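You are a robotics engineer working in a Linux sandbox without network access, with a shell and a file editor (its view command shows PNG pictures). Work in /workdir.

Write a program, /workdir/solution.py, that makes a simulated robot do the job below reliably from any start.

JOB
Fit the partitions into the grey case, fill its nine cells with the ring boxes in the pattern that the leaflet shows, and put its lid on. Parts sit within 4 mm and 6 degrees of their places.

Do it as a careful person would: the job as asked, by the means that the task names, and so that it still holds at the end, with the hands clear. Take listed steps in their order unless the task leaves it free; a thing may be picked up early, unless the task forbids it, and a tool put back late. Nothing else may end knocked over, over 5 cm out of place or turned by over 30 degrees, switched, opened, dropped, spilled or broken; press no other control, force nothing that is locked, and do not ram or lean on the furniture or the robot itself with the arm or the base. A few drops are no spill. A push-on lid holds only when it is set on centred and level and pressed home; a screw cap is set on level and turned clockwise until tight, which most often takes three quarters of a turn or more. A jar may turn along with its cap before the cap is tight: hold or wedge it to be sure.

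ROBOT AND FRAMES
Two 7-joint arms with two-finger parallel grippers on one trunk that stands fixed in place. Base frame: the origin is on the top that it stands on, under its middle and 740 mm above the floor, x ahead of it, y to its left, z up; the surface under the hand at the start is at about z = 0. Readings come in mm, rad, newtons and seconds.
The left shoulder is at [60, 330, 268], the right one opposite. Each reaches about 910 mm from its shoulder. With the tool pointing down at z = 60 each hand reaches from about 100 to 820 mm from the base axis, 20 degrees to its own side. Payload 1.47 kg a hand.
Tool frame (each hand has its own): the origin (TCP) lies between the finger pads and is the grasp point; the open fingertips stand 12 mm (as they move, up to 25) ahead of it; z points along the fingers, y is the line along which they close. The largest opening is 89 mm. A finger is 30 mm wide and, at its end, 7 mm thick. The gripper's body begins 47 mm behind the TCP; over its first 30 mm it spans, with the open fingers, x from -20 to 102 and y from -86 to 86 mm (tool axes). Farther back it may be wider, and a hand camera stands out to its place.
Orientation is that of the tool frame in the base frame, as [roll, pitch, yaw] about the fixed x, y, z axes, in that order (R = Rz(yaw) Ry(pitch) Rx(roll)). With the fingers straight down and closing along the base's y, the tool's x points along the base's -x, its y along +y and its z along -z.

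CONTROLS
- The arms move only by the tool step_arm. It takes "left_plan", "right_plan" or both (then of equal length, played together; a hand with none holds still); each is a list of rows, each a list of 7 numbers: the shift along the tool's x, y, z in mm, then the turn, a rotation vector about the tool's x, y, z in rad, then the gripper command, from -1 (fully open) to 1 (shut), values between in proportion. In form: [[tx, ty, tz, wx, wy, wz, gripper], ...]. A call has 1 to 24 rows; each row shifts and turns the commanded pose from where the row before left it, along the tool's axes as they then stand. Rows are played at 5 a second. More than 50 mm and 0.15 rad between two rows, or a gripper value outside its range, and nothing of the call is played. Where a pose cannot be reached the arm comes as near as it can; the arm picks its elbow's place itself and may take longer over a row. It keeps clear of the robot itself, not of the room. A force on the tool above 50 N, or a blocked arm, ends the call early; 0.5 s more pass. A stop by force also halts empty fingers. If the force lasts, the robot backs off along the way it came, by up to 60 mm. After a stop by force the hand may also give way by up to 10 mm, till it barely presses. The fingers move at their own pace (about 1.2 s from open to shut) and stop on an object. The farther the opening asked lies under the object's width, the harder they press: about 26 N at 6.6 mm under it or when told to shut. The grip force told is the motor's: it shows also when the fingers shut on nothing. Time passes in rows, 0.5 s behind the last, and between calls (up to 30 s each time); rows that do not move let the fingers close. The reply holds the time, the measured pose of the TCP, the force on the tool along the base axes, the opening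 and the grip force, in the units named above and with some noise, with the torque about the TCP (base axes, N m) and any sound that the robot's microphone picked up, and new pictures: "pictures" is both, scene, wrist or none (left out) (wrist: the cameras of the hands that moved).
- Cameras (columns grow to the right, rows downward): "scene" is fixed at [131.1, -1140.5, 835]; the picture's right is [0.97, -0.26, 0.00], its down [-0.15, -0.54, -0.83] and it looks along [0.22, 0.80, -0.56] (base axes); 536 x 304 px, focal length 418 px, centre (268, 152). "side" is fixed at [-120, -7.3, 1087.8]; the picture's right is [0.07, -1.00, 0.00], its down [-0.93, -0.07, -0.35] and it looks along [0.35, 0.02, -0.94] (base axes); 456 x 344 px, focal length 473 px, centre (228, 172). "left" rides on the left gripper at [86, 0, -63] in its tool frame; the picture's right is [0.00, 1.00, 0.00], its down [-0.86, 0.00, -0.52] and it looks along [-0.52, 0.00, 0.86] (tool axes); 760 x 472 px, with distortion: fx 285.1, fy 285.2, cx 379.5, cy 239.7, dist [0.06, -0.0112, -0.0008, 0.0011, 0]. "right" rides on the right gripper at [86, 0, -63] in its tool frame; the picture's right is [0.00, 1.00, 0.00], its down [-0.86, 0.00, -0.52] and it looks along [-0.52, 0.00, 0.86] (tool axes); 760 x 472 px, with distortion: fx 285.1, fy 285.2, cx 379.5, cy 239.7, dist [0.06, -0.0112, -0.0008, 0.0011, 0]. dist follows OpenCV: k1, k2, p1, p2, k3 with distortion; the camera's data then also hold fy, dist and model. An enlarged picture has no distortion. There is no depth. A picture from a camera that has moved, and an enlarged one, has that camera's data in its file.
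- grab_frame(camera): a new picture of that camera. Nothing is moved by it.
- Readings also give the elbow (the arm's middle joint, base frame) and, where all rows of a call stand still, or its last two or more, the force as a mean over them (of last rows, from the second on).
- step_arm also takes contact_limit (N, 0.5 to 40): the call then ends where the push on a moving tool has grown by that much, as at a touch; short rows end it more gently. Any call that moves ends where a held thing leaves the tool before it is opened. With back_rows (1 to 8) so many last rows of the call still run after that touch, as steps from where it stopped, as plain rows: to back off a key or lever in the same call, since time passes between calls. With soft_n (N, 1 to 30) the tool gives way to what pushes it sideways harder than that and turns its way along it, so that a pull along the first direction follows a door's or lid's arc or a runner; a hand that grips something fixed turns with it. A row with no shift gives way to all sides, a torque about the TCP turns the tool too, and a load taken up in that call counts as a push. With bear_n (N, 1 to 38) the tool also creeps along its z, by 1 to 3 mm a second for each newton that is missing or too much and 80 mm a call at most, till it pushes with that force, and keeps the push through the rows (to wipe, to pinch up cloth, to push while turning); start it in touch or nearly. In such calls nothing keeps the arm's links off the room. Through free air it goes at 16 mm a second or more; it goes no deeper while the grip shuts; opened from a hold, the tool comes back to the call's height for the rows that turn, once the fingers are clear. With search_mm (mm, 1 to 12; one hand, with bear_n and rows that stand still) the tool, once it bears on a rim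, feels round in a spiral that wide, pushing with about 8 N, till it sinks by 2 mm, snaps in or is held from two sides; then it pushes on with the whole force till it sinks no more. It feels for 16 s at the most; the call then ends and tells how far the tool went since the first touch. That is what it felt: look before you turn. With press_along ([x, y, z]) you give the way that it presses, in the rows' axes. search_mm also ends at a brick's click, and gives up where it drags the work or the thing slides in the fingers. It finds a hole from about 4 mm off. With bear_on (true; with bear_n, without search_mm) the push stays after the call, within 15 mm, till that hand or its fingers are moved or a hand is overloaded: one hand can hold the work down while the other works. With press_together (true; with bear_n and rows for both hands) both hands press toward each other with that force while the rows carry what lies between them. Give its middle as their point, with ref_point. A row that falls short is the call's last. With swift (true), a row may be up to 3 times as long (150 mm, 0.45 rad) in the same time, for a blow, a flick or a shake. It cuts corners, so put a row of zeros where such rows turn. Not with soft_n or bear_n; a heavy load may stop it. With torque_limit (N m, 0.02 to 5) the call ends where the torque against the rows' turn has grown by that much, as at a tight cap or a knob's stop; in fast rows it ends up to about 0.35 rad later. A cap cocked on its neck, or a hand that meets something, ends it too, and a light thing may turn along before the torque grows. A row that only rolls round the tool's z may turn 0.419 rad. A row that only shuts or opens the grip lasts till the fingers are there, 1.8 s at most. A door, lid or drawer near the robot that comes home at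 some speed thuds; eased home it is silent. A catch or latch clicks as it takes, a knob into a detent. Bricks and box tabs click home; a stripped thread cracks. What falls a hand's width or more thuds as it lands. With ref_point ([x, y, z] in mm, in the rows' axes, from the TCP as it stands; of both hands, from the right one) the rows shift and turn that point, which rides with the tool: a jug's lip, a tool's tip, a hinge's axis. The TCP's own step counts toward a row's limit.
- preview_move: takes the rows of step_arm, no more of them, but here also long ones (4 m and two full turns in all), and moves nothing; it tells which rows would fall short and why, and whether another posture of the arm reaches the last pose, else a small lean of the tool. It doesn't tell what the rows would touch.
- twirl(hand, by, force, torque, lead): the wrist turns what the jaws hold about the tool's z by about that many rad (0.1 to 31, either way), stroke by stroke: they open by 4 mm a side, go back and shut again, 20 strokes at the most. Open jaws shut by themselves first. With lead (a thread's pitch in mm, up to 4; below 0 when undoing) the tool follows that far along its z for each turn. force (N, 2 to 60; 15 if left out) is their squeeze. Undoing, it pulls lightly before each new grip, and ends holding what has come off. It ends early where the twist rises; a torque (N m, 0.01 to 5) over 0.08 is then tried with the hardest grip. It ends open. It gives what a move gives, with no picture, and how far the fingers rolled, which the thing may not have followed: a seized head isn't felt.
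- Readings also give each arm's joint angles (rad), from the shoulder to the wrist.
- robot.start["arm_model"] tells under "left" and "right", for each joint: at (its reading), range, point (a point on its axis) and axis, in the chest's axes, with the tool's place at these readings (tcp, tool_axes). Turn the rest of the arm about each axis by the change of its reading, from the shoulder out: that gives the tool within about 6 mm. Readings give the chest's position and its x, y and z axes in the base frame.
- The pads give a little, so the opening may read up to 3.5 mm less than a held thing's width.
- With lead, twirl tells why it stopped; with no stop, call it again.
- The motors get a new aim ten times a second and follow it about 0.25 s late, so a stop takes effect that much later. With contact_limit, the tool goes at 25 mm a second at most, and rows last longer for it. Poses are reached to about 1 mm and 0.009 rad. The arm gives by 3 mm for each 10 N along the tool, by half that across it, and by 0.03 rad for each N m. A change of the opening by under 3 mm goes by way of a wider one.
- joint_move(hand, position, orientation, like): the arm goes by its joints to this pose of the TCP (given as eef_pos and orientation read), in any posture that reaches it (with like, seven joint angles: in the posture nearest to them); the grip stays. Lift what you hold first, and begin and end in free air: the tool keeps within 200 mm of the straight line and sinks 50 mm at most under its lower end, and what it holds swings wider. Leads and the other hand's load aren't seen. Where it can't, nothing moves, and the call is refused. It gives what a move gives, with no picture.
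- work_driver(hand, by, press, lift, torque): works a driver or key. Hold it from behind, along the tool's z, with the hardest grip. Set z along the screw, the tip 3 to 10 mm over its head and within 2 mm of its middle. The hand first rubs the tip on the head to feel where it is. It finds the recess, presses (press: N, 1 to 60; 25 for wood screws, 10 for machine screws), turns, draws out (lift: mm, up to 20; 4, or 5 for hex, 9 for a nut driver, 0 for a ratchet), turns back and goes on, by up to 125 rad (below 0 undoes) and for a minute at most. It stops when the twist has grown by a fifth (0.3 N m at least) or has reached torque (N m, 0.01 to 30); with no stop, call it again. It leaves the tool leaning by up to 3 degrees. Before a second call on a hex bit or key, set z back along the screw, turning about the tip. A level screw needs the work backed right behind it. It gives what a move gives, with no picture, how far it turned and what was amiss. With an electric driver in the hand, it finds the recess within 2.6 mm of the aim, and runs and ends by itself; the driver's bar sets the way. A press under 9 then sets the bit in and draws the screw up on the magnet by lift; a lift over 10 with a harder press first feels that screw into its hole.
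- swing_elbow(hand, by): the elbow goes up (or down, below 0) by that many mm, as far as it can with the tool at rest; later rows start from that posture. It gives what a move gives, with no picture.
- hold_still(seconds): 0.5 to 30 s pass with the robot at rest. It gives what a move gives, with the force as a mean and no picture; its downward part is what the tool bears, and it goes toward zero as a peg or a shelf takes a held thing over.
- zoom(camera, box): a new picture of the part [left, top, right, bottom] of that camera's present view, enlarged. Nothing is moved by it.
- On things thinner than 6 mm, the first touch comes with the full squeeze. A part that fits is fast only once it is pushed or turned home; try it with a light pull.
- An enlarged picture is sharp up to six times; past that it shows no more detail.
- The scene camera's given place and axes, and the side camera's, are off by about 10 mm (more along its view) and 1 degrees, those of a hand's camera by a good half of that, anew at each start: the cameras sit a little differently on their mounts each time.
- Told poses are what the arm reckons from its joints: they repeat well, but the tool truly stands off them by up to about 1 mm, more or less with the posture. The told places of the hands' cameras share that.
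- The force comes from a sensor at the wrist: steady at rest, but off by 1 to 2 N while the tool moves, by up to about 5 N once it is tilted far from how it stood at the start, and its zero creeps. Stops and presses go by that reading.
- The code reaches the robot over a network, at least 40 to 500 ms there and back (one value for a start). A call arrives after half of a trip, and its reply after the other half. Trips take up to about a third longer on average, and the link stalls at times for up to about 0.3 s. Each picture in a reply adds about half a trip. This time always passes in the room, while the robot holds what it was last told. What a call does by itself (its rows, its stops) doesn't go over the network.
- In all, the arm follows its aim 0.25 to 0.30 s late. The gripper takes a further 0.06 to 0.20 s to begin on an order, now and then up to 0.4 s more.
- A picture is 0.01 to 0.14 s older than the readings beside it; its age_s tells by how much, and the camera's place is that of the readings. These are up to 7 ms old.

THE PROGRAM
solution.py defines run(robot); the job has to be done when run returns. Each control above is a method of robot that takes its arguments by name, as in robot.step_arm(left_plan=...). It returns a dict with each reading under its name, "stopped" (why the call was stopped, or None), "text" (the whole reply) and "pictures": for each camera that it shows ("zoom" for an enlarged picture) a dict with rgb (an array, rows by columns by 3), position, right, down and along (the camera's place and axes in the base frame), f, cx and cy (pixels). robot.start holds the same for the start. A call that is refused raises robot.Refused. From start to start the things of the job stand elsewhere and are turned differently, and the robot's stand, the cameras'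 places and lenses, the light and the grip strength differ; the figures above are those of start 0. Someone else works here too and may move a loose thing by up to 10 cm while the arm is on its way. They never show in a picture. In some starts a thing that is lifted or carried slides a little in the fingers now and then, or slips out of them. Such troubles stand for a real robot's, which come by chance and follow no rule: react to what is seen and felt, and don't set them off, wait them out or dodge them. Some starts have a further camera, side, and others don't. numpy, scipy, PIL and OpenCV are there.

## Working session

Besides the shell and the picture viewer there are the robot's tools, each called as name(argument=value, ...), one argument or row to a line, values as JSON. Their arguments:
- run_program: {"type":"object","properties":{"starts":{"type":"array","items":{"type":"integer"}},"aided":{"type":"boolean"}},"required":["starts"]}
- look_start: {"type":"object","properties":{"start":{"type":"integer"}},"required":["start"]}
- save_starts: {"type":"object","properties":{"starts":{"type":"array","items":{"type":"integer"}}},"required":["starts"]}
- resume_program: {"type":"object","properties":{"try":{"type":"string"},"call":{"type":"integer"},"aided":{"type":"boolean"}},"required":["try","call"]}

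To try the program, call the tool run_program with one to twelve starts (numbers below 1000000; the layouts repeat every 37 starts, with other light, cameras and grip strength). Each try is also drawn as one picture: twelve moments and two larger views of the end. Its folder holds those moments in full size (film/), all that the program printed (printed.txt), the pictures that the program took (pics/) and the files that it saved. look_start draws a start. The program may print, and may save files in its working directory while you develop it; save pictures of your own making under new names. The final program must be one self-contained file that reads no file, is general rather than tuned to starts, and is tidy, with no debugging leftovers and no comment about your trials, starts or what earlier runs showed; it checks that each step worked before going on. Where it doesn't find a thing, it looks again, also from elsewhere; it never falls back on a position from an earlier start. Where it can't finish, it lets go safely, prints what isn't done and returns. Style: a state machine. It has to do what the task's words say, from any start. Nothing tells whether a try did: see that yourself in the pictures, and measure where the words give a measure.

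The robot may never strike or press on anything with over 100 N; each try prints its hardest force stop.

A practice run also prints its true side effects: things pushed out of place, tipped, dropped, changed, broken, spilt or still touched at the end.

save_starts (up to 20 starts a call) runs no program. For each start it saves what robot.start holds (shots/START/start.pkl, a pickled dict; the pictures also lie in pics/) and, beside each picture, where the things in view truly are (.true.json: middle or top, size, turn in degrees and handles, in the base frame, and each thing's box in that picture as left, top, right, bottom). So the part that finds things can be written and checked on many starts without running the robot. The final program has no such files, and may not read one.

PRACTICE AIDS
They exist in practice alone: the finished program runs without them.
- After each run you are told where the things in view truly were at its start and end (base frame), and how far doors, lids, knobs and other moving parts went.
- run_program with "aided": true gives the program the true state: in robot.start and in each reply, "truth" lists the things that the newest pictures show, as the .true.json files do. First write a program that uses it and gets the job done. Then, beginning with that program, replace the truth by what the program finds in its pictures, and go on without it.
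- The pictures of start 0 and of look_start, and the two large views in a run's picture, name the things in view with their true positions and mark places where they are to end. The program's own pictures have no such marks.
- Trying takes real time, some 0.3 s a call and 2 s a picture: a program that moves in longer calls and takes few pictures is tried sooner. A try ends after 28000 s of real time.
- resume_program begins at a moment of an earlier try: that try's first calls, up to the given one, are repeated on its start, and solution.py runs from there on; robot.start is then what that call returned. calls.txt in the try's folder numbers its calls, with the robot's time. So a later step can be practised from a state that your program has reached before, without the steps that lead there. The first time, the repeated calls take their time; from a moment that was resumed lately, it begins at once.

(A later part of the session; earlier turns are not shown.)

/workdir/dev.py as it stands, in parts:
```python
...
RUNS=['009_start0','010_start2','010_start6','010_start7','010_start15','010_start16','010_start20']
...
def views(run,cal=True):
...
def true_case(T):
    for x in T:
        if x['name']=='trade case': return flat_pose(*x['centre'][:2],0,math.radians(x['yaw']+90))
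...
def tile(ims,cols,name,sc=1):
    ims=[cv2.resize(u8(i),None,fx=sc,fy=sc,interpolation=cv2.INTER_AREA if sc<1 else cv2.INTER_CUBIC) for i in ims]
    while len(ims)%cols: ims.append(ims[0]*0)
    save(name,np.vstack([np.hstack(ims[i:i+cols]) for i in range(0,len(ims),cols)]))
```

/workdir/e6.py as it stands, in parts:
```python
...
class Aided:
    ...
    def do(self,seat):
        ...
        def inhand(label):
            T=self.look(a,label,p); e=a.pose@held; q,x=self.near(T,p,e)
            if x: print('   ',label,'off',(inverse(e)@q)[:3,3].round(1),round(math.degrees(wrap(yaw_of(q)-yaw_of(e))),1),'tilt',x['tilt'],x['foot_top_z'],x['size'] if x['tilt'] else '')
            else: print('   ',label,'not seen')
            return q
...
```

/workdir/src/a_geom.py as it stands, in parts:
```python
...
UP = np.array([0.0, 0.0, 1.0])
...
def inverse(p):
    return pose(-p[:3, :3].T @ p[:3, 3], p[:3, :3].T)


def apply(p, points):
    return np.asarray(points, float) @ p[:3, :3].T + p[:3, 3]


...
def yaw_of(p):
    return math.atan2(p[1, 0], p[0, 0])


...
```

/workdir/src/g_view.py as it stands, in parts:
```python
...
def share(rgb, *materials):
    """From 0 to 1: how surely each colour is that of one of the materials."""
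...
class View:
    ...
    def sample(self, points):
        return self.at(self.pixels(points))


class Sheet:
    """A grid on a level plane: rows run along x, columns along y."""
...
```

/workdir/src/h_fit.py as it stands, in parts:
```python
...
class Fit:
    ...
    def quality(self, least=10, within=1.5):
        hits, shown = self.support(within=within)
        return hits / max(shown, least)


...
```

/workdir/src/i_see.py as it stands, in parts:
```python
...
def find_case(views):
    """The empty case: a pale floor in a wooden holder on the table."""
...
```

View /workdir/tmp/a.png

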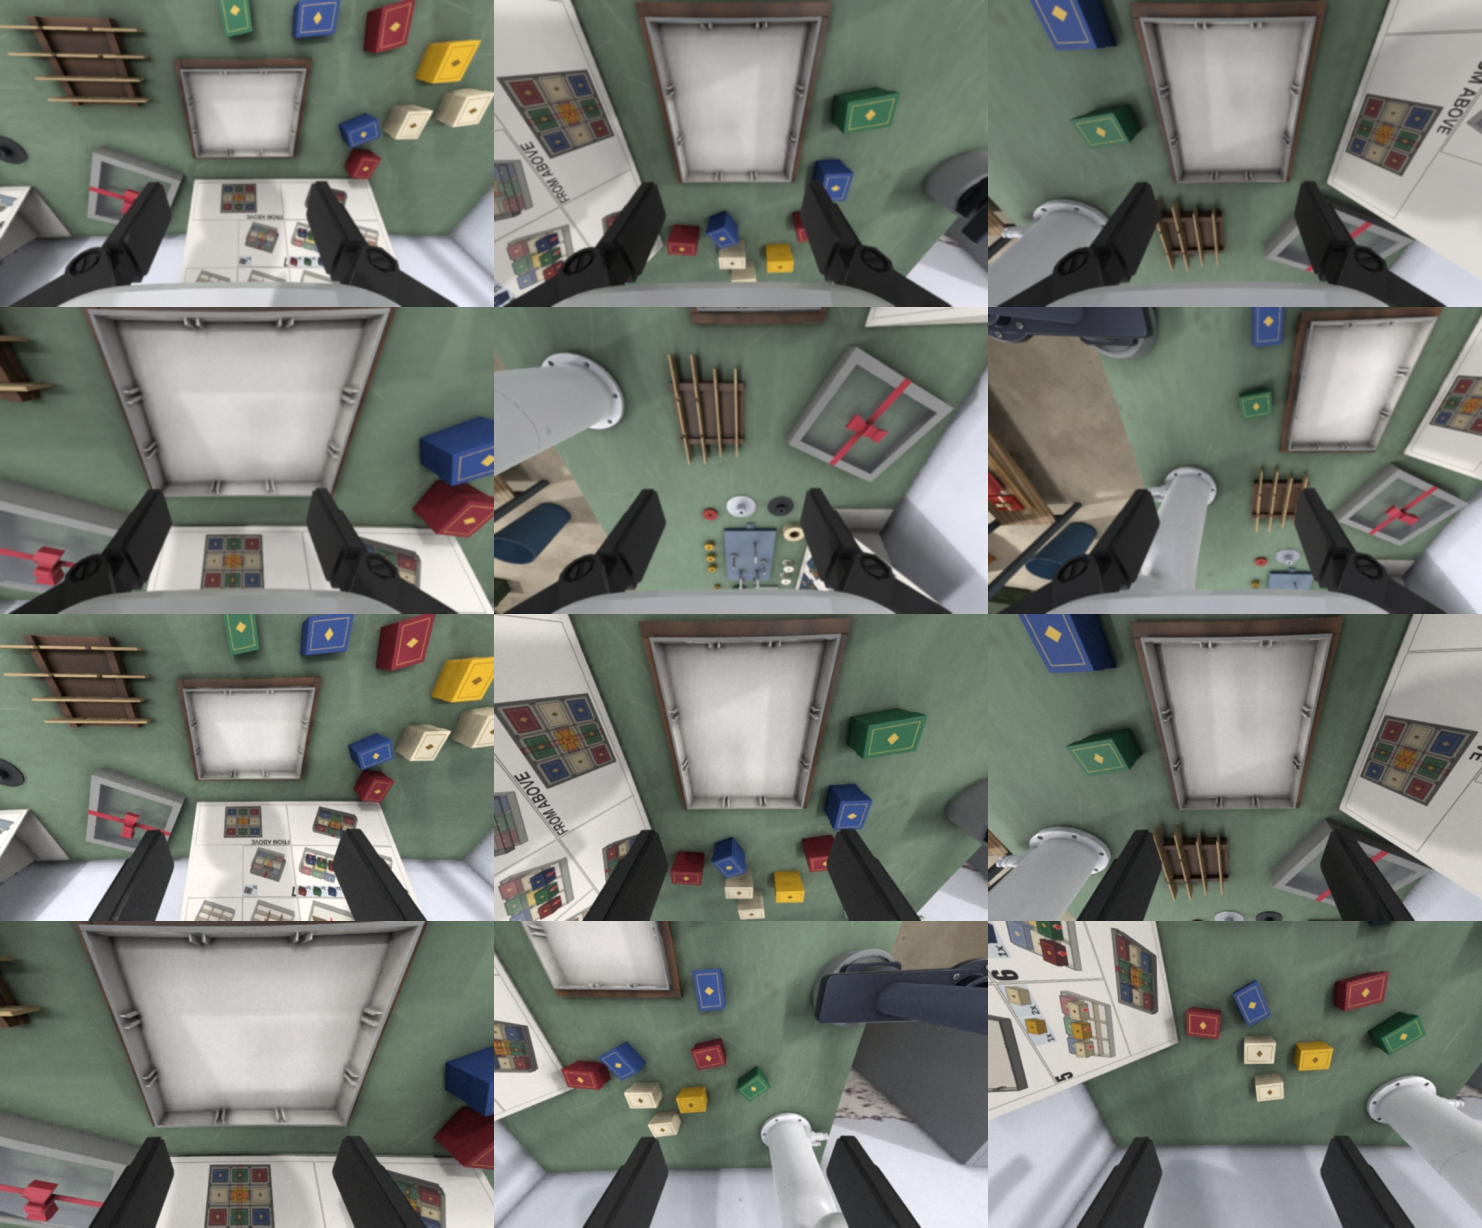

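```bash
cd /workdir && cat > t_cal.py <<'E'
from dev import *
for run in RUNS:
    L=views(run,cal=False); cal={}
    TC=None
    for r in L:
        TC=true_case(r['truth']) if TC is None else TC
    for h in ('left','right'):
        V=[r['view']() for r in L if r['label']=='calib' and r['arm']==h]
        if not V: print(run,h,'none'); continue
        for sub in ([0,1,2,3],[0,1,2],[1,2],[0,1],[0,3]):
            W=[V[i] for i in sub if i<len(V)]
            if not W: continue
            W[0].arm.mount_error=np.zeros(6); t0=time.time()
            c=find_case(W[:1])
            if c is None: print('nf'); continue
            f=Fit(W,case_edges,c,ON_TABLE,(16,10,5,3,2),calibrate=True)
            e=inverse(TC)@f.pose; m=W[0].arm.mount_error
            print(run,h[0],len(V),sub,'case err',e[:2,3].round(2),round(math.degrees(yaw_of(e)),2),'q %.2f'%f.quality(),'%.2f'%f.quality(within=0.5),'mount',m[:3].round(1),np.degrees(m[3:]).round(2),'%.1fs'%(time.time()-t0))
            if h not in cal: cal[h]=m.copy()
    pickle.dump(cal,open(f'runs/{run}/cal.pkl','wb'))
E
python3 t_cal.py
```

```text
009_start0 l 4 [0, 1, 2, 3] case err [ 0.24 -0.29] 0.74 q 1.00 0.98 mount [ 0.1 -6.7  3.3] [ 0.3  -0.09 -0.12] 0.8s
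009_start0 l 4 [0, 1, 2] case err [ 0.24 -0.31] 0.33 q 1.00 0.97 mount [ 0.3 -6.8  3.3] [ 0.28 -0.2   0.26] 0.6s
009_start0 l 4 [1, 2] case err [0.19 4.97] 0.69 q 0.84 0.80 mount [ 0.6 -2.1  6. ] [ 0.31 -0.18 -0.13] 0.6s
009_start0 l 4 [0, 1] case err [0.14 0.05] 0.69 q 1.00 0.95 mount [-0.2 -6.3  3.5] [ 0.32 -0.02 -0.04] 0.6s
009_start0 l 4 [0, 3] case err [ 5.44 -0.68] 0.53 q 1.00 0.94 mount [-0.4 -2.4  5.9] [ 0.25 -0.13  0.12] 0.6s
009_start0 r 4 [0, 1, 2, 3] case err [0.37 0.56] 0.47 q 0.99 0.92 mount [-0.6  2.7 -1.9] [-0.31 -0.29  0.21] 0.8s
009_start0 r 4 [0, 1, 2] case err [0.39 0.55] 0.2 q 1.00 0.96 mount [-0.6  2.3 -1.9] [-0.39 -0.35  0.5 ] 0.6s
009_start0 r 4 [1, 2] case err [0.42 0.56] 0.77 q 1.00 0.97 mount [-1.6  2.9 -1.8] [-0.24 -0.03  0.01] 0.6s
009_start0 r 4 [0, 1] case err [0.1  1.25] 0.75 q 1.00 0.96 mount [-1.2  3.4 -1.4] [-0.25 -0.05  0.02] 0.6s
009_start0 r 4 [0, 3] case err [-1.1  1.8] 0.69 q 0.99 0.96 mount [ 0.8  1.2 -2.7] [-0.41 -0.27 -0.01] 0.6s
010_start2 l 4 [0, 1, 2, 3] case err [-0.82 -0.24] 0.09 q 0.98 0.92 mount [-1.7 -5.7  6.8] [ 0.24 -0.44  0.44] 0.8s
010_start2 l 4 [0, 1, 2] case err [-0.82 -0.26] -0.04 q 1.00 0.96 mount [-1.5 -5.9  6.7] [ 0.19 -0.5   0.53] 0.5s
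010_start2 l 4 [1, 2] case err [-0.81 -0.28] 0.61 q 1.00 0.95 mount [-2.4 -5.7  6.8] [ 0.23 -0.18 -0.04] 0.6s
010_start2 l 4 [0, 1] case err [-0.69  0.13] 0.59 q 1.00 0.95 mount [-2.8 -5.5  6.9] [ 0.21 -0.14 -0.01] 0.6s
010_start2 l 4 [0, 3] case err [1.18 2.08] -0.06 q 0.96 0.91 mount [ 0.5 -4.   7.8] [ 0.22 -0.47  0.61] 0.6s
010_start2 r 4 [0, 1, 2, 3] case err [ 1.33 -0.3 ] 0.16 q 0.99 0.94 mount [  5.4   7.  -10. ] [-0.58  0.08  0.16] 0.8s
010_start2 r 4 [0, 1, 2] case err [ 1.36 -0.32] 0.05 q 1.00 0.97 mount [ 5.6  6.4 -9.9] [-0.7   0.02  0.25] 0.6s
010_start2 r 4 [1, 2] case err [ 1.4  -3.79] 0.31 q 0.83 0.80 mount [  4.3   3.6 -11.8] [-0.66  0.33  0.11] 0.6s
010_start2 r 4 [0, 1] case err [1.52 0.13] 0.34 q 1.00 0.96 mount [ 4.1  7.  -9.7] [-0.65  0.34  0.11] 0.6s
010_start2 r 4 [0, 3] case err [-0.79 -5.96] -0.07 q 0.96 0.92 mount [ -0.4   5.1 -11.1] [-0.61  0.04  0.42] 0.6s
010_start6 l 4 [0, 1, 2, 3] case err [ 0.67 -1.11] 0.04 q 0.96 0.86 mount [-1.9  2.7 -6.4] [-0.06  0.95 -0.01] 0.9s
010_start6 l 4 [0, 1, 2] case err [ 0.68 -1.11] 0.03 q 0.99 0.88 mount [-2.   2.2 -6.3] [-0.14  0.97 -0.01] 0.6s
010_start6 l 4 [1, 2] case err [ 0.69 -1.09] -0.48 q 0.95 0.85 mount [ 1.7  3.2 -6. ] [0.1  0.17 0.08] 0.6s
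010_start6 l 4 [0, 1] case err [ 0.46 -1.52] -0.49 q 1.00 0.95 mount [-0.4  1.6 -6.8] [-0.23  0.59  0.35] 0.6s
010_start6 l 4 [0, 3] case err [2.43 0.52] 0.05 q 0.92 0.89 mount [-0.3  4.2 -5.6] [-0.08  0.96  0.01] 0.6s
010_start6 r 4 [0, 1, 2, 3] case err [0.22 0.07] -0.22 q 0.97 0.92 mount [ 5.4 -0.3  6.2] [-0.04  0.49  0.07] 0.9s
010_start6 r 4 [0, 1, 2] case err [ 0.17 -2.88] -1.88 q 0.78 0.67 mount [11.4 -4.1  4.7] [-0.37 -1.06  1.06] 0.7s
010_start6 r 4 [1, 2] case err [9.03 0.12] -0.42 q 0.80 0.71 mount [-1.3 -0.6  6.2] [-0.11  0.02  0.04] 0.6s
010_start6 r 4 [0, 1] case err [-0.05 -0.6 ] -0.24 q 0.99 0.96 mount [ 7.4 -1.8  5.7] [-0.26  0.14 -0.12] 0.6s
010_start6 r 4 [0, 3] case err [-5.31 -5.99] -0.81 q 0.89 0.84 mount [-1.2 -2.7  4.5] [0.19 0.44 0.78] 0.7s
010_start7 l 4 [0, 1, 2, 3] case err [ 0.27 -0.24] 0.16 q 0.97 0.94 mount [ 1.  -1.8  7.8] [-0.31  0.78 -0.04] 0.9s
010_start7 l 4 [0, 1, 2] case err [ 0.28 -0.22] 0.22 q 1.00 0.98 mount [ 0.9 -2.1  7.9] [-0.38  0.82 -0.08] 0.7s
010_start7 l 4 [1, 2] case err [ 0.29 -0.22] -0.24 q 1.00 0.95 mount [ 1.8 -1.7  8. ] [-0.27  0.53  0.27] 0.6s
010_start7 l 4 [0, 1] case err [-0.15 -0.19] -0.24 q 1.00 0.95 mount [ 2.2 -2.   7.9] [-0.36  0.55  0.29] 0.6s
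010_start7 l 4 [0, 3] case err [-6.14 -1.5 ] -0.11 q 0.95 0.86 mount [-0.6 -4.   6.1] [0.07 0.77 0.31] 0.6s
010_start7 r 4 [0, 1, 2, 3] case err [0.08 0.74] 0.42 q 1.00 0.95 mount [-1.1  0.9  5.8] [ 0.01  0.21 -0.37] 0.9s
010_start7 r 4 [0, 1, 2] case err [0.08 0.75] 0.57 q 1.00 0.95 mount [-1.2  0.9  5.8] [-0.    0.26 -0.51] 0.6s
010_start7 r 4 [1, 2] case err [0.11 0.76] 0.03 q 1.00 0.97 mount [-0.3  1.5  5.9] [ 0.14 -0.04 -0.05] 0.6s
010_start7 r 4 [0, 1] case err [-0.47  0.81] -0.02 q 1.00 0.97 mount [0.5 1.3 5.8] [ 0.06 -0.09 -0.04] 0.6s
010_start7 r 4 [0, 3] case err [-6.13  2.07] -0.52 q 0.97 0.86 mount [-0.4 -1.9  3.9] [0.27 0.1  0.63] 0.6s
010_start15 l 4 [0, 1, 2, 3] case err [-0.59  0.31] 0.4 q 0.98 0.93 mount [-2.2  0.3 -2.4] [0.05 0.67 0.22] 0.9s
010_start15 l 4 [0, 1, 2] case err [-0.54  0.34] 0.54 q 1.00 0.97 mount [-2.3 -0.1 -2.5] [-0.05  0.74  0.09] 0.7s
010_start15 l 4 [1, 2] case err [-0.52  0.33] 0.23 q 1.00 0.99 mount [-1.8  0.5 -2.4] [0.1  0.56 0.33] 0.6s
010_start15 l 4 [0, 1] case err [-1.12  0.56] 0.2 q 1.00 0.98 mount [-0.9  0.4 -2.4] [0.02 0.51 0.33] 0.6s
010_start15 l 4 [0, 3] case err [-0.33  2.38] 0.49 q 0.97 0.96 mount [-0.1  0.2 -2.3] [-0.07  0.69  0.14] 0.6s
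010_start15 r 4 [0, 1, 2, 3] case err [-0.88 -0.39] 0.25 q 0.94 0.88 mount [ 0.7 -0.1 -6.7] [-0.3   0.31  0.18] 0.9s
010_start15 r 4 [0, 1, 2] case err [-0.79 -0.33] 0.36 q 0.99 0.95 mount [ 0.4 -0.9 -7. ] [-0.47  0.39  0.08] 0.6s
010_start15 r 4 [1, 2] case err [-0.77 -0.32] 0.27 q 0.98 0.93 mount [ 0.7 -0.1 -6.8] [-0.27  0.31  0.15] 0.6s
010_start15 r 4 [0, 1] case err [-1.11 -0.4 ] 0.29 q 0.99 0.91 mount [ 1.7 -0.8 -7.1] [-0.44  0.19  0.04] 0.6s
010_start15 r 4 [0, 3] case err [ 2.36 -2.67] 0.48 q 0.93 0.90 mount [-1.4  2.2 -5.1] [-0.46  0.33 -0.05] 0.6s
010_start16 l 4 [0, 1, 2, 3] case err [-0.99 -0.77] 0.32 q 0.96 0.89 mount [-4.   1.4  1.6] [ 0.69  0.23 -0.22] 0.8s
010_start16 l 4 [0, 1, 2] case err [-1.05 -0.79] 0.23 q 0.98 0.91 mount [-3.8  1.4  1.9] [ 0.71  0.19 -0.18] 0.6s
010_start16 l 4 [1, 2] case err [-1.03 -0.79] -0.09 q 1.00 0.97 mount [-3.5  1.8  2. ] [0.82 0.06 0.11] 0.6s
010_start16 l 4 [0, 1] case err [-1.76 -0.17] -0.09 q 0.99 0.93 mount [-2.9  2.1  2.3] [0.76 0.08 0.15] 0.6s
010_start16 l 4 [0, 3] case err [-2.16  2.61] 0.12 q 0.90 0.84 mount [-0.8  0.1  0.8] [0.57 0.21 0.03] 0.6s
010_start16 r 4 [0, 1, 2, 3] case err [-4.71 -0.88] -0.3 q 0.46 0.36 mount [-2.5 -0.5  7.4] [-0.78  0.78  0.87] 1.0s
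010_start16 r 4 [0, 1, 2] case err [-7.19 -1.08] -0.18 q 0.57 0.37 mount [ 0.6 11.6  4.2] [1.3  0.15 0.38] 0.7s
010_start16 r 4 [1, 2] case err [-0.23  1.5 ] 0.11 q 0.68 0.65 mount [ 3.9 -0.5 12.4] [-0.64  0.12 -0.02] 0.6s
010_start16 r 4 [0, 1] case err [-9.31 -6.06] 0.28 q 0.61 0.53 mount [1.5 2.5 1.5] [0.27 0.22 0.12] 0.7s
010_start16 r 4 [0, 3] case err [-13.09  -3.51] -1.78 q 0.96 0.87 mount [-0.3 -5.6  9.2] [-0.56 -0.04  2.11] 0.6s
010_start20 l 4 [0, 1, 2, 3] case err [ 0.45 -0.68] 1.5 q 0.96 0.87 mount [ 0.3 -4.2  2.1] [-0.54  0.76 -0.89] 0.9s
010_start20 l 4 [0, 1, 2] case err [ 0.32 -0.69] 0.87 q 0.99 0.94 mount [ 0.4 -3.6  2.2] [-0.43  0.62 -0.25] 0.6s
010_start20 l 4 [1, 2] case err [ 0.34 -0.69] 0.41 q 0.98 0.93 mount [ 1.5 -2.8  2.3] [-0.25  0.31  0.1 ] 0.6s
010_start20 l 4 [0, 1] case err [-0.1  -0.65] 0.37 q 0.99 0.95 mount [ 1.8 -3.6  2.1] [-0.44  0.33  0.14] 0.6s
010_start20 l 4 [0, 3] case err [ 3.94 -0.13] 1.53 q 0.94 0.84 mount [ 0.8 -1.2  4. ] [-0.53  0.77 -0.88] 0.6s
010_start20 right none
```

```bash
cd /workdir && cat > t_d.py <<'E'
from dev import *
L=views(sys.argv[1])
ims=[L[int(i)]['view']().rgb*1.2 for i in sys.argv[2:]]
tile(ims,3,'a.png',0.65)
E
python3 t_d.py 010_start2 12 13 15 16 25 26 47 48 50 51 75 76
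```

```text
(no output)
```

View /workdir/tmp/a.png

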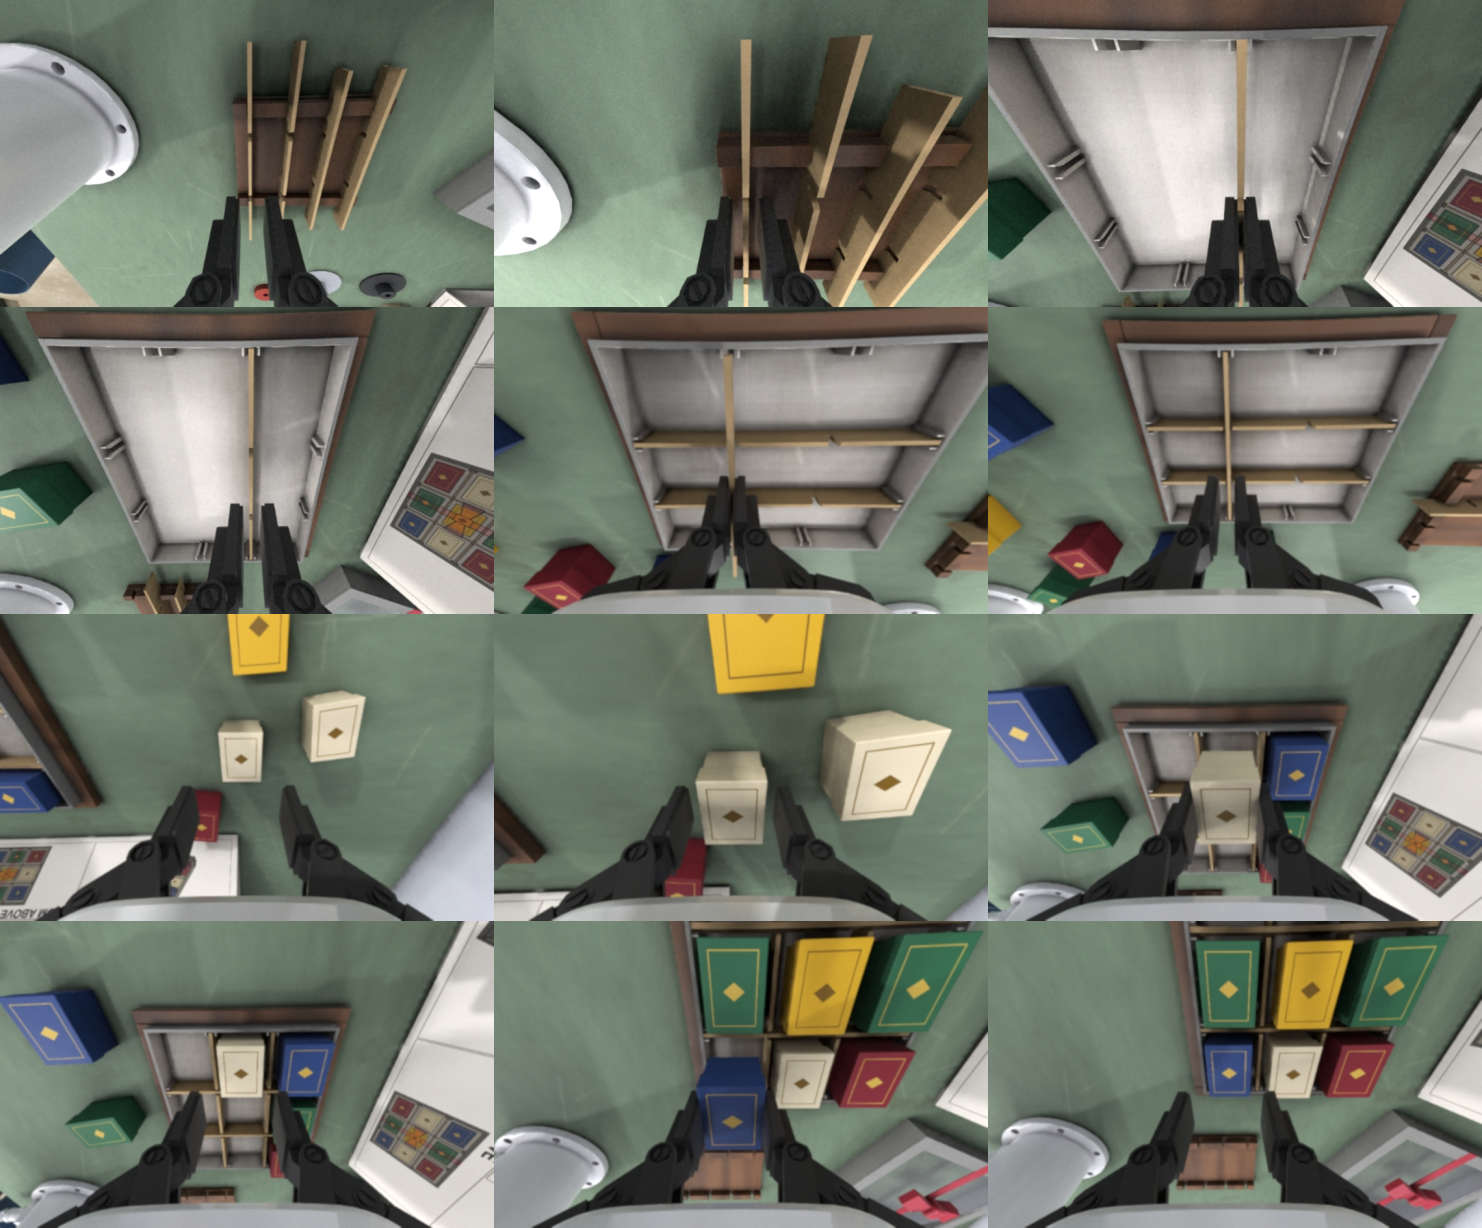

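```bash
cd /workdir && cat > t_e.py <<'E'
from dev import *
ims=[]
for run in ['009_start0','010_start2','010_start15']:
    L=views(run)
    for r in L:
        if r['label']=='down' and 'box' in r['part']:
            v=r['view'](); s=Sheet((0,0,20),(32,25),0.2)
            c,_=v.sample(apply(r['expect'],s.points)); ims.append(c*1.2)
tile(ims[:18],6,'a.png',1)
ims=[]
for run in ['009_start0','010_start2','010_start15','010_start20']:
    L=views(run)
    for r in L:
        if r['label']=='over' and 'lid' in r['part']:
            v=r['view'](); s=Sheet((0,0,14),(125,105),0.5)
            c,_=v.sample(apply(r['expect'],s.points)); ims.append(c*1.4)
tile(ims,4,'b.png',1)
E
python3 t_e.py;  python3 t_d.py 010_start2 77 78 80 81 82 83; cp tmp/a.png tmp/c.png; python3 t_e.py
```

```text
(no output)
```

View /workdir/tmp/a.png

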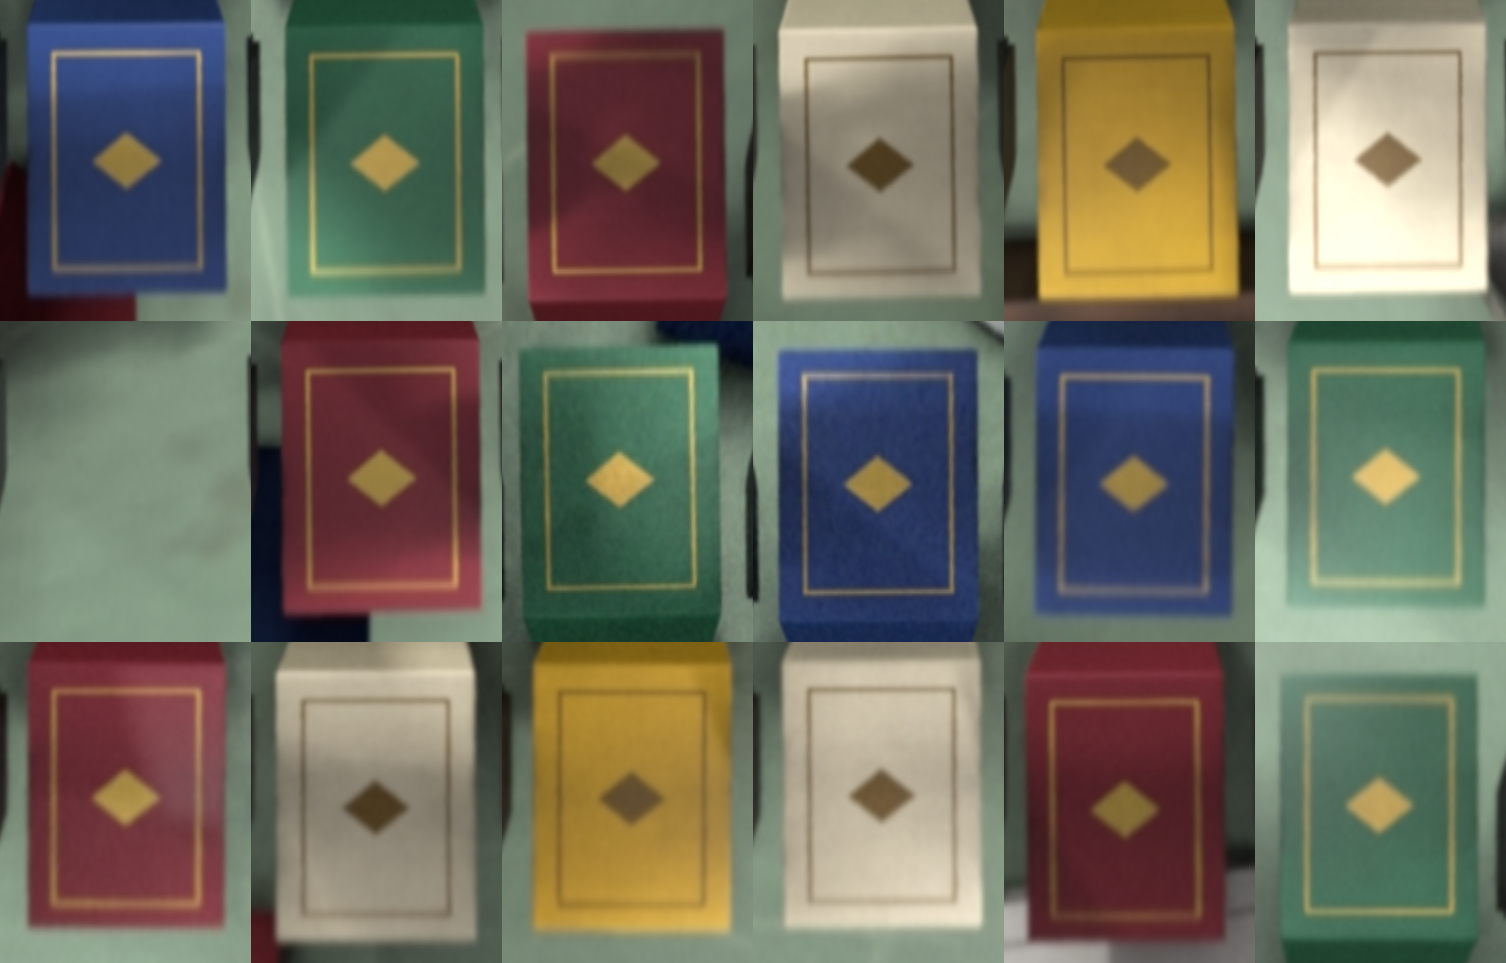

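View /workdir/tmp/b.png

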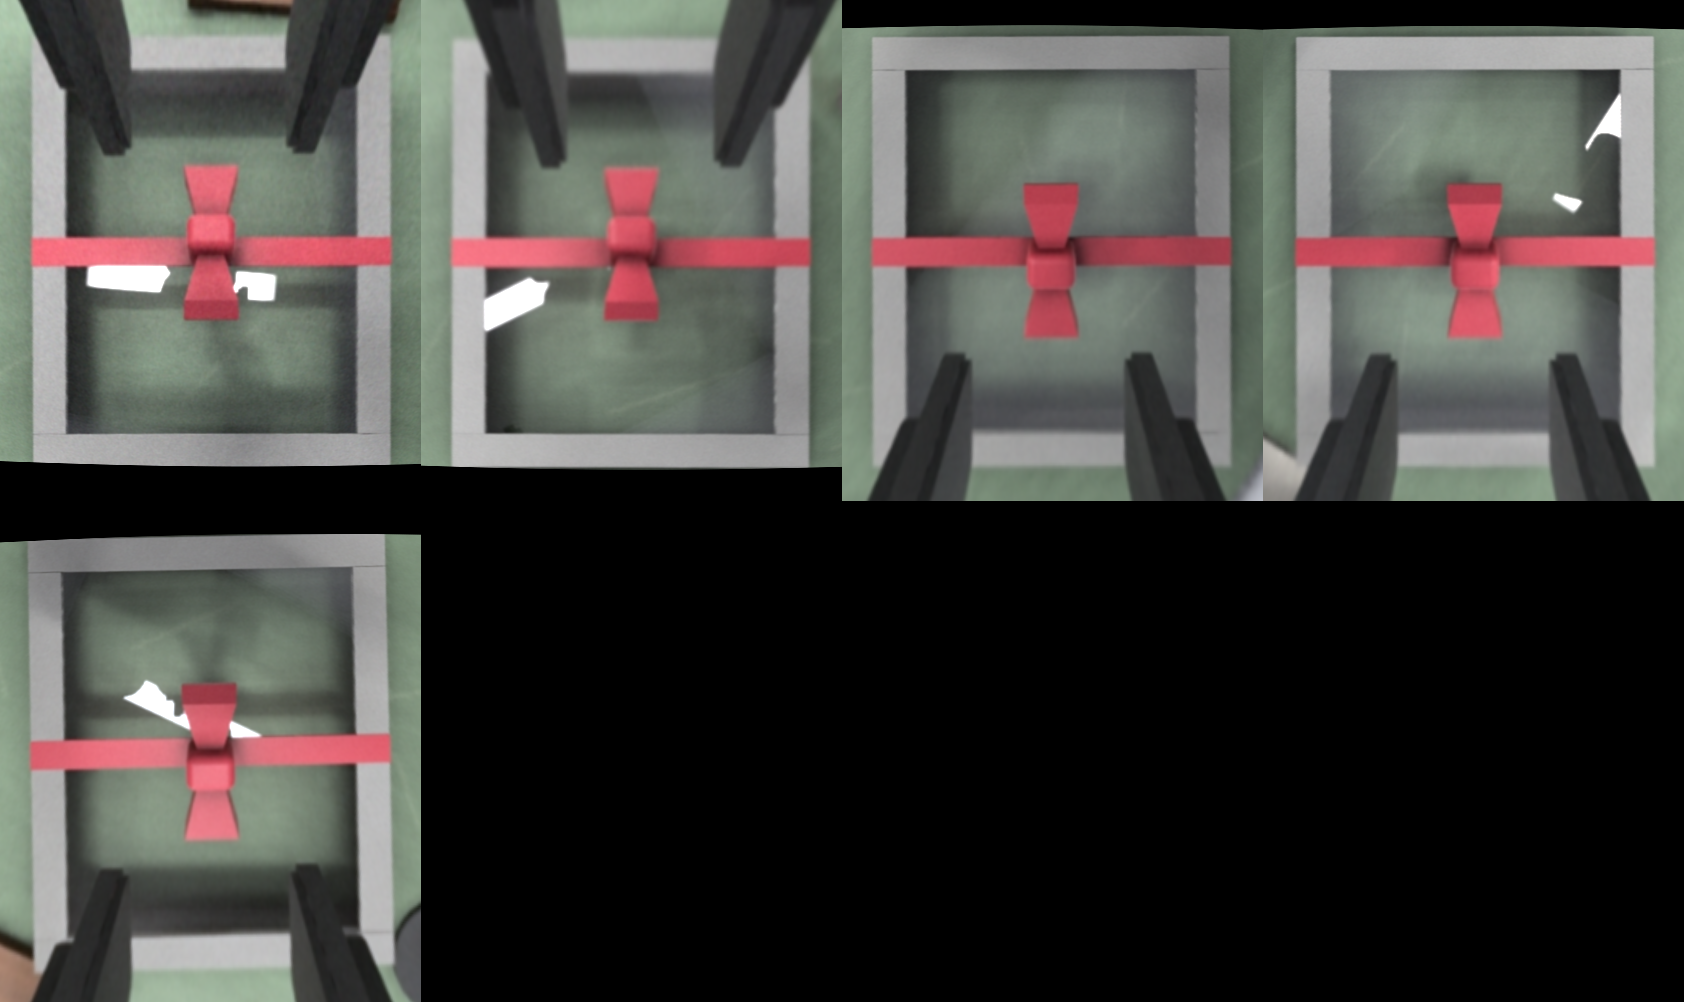

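View /workdir/tmp/c.png

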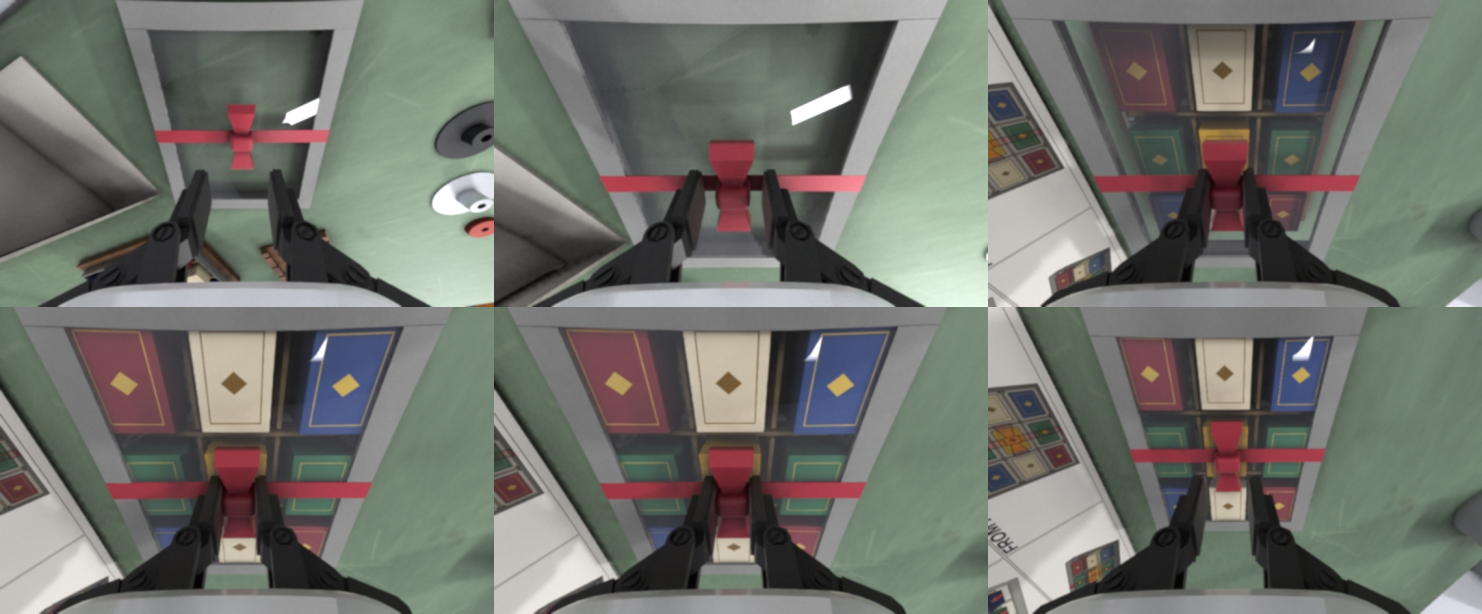

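```bash
cd /workdir && cat > t_e.py <<'E'
from dev import *
ims=[]
for run in RUNS:
    L=views(run); n=0
    for r in L:
        if r['label'] in('survey','over') and sum('partition' in x['name'] and x['foot_top_z'][0]>5 for x in r['truth'])>=3 and n<2:
            x=[x for x in r['truth'] if 'partition' in x['name'] and x['foot_top_z'][0]>5]
            c=np.mean([t['centre'] for t in x],0)*(1,1,0)
            v=r['view'](); s=Sheet(c,(95,125),1.0)
            if not v.sample(np.array([[c+UP*28,c+UP*28]]))[1].all(): continue
            col,_=v.sample(s.points+UP*28); n+=1
            ims+= [col*1.3, np.repeat(share(col,'card')[...,None],3,2)*255]
tile(ims,6,'a.png',1)
E
python3 t_e.py
```

```text
(no output)
```

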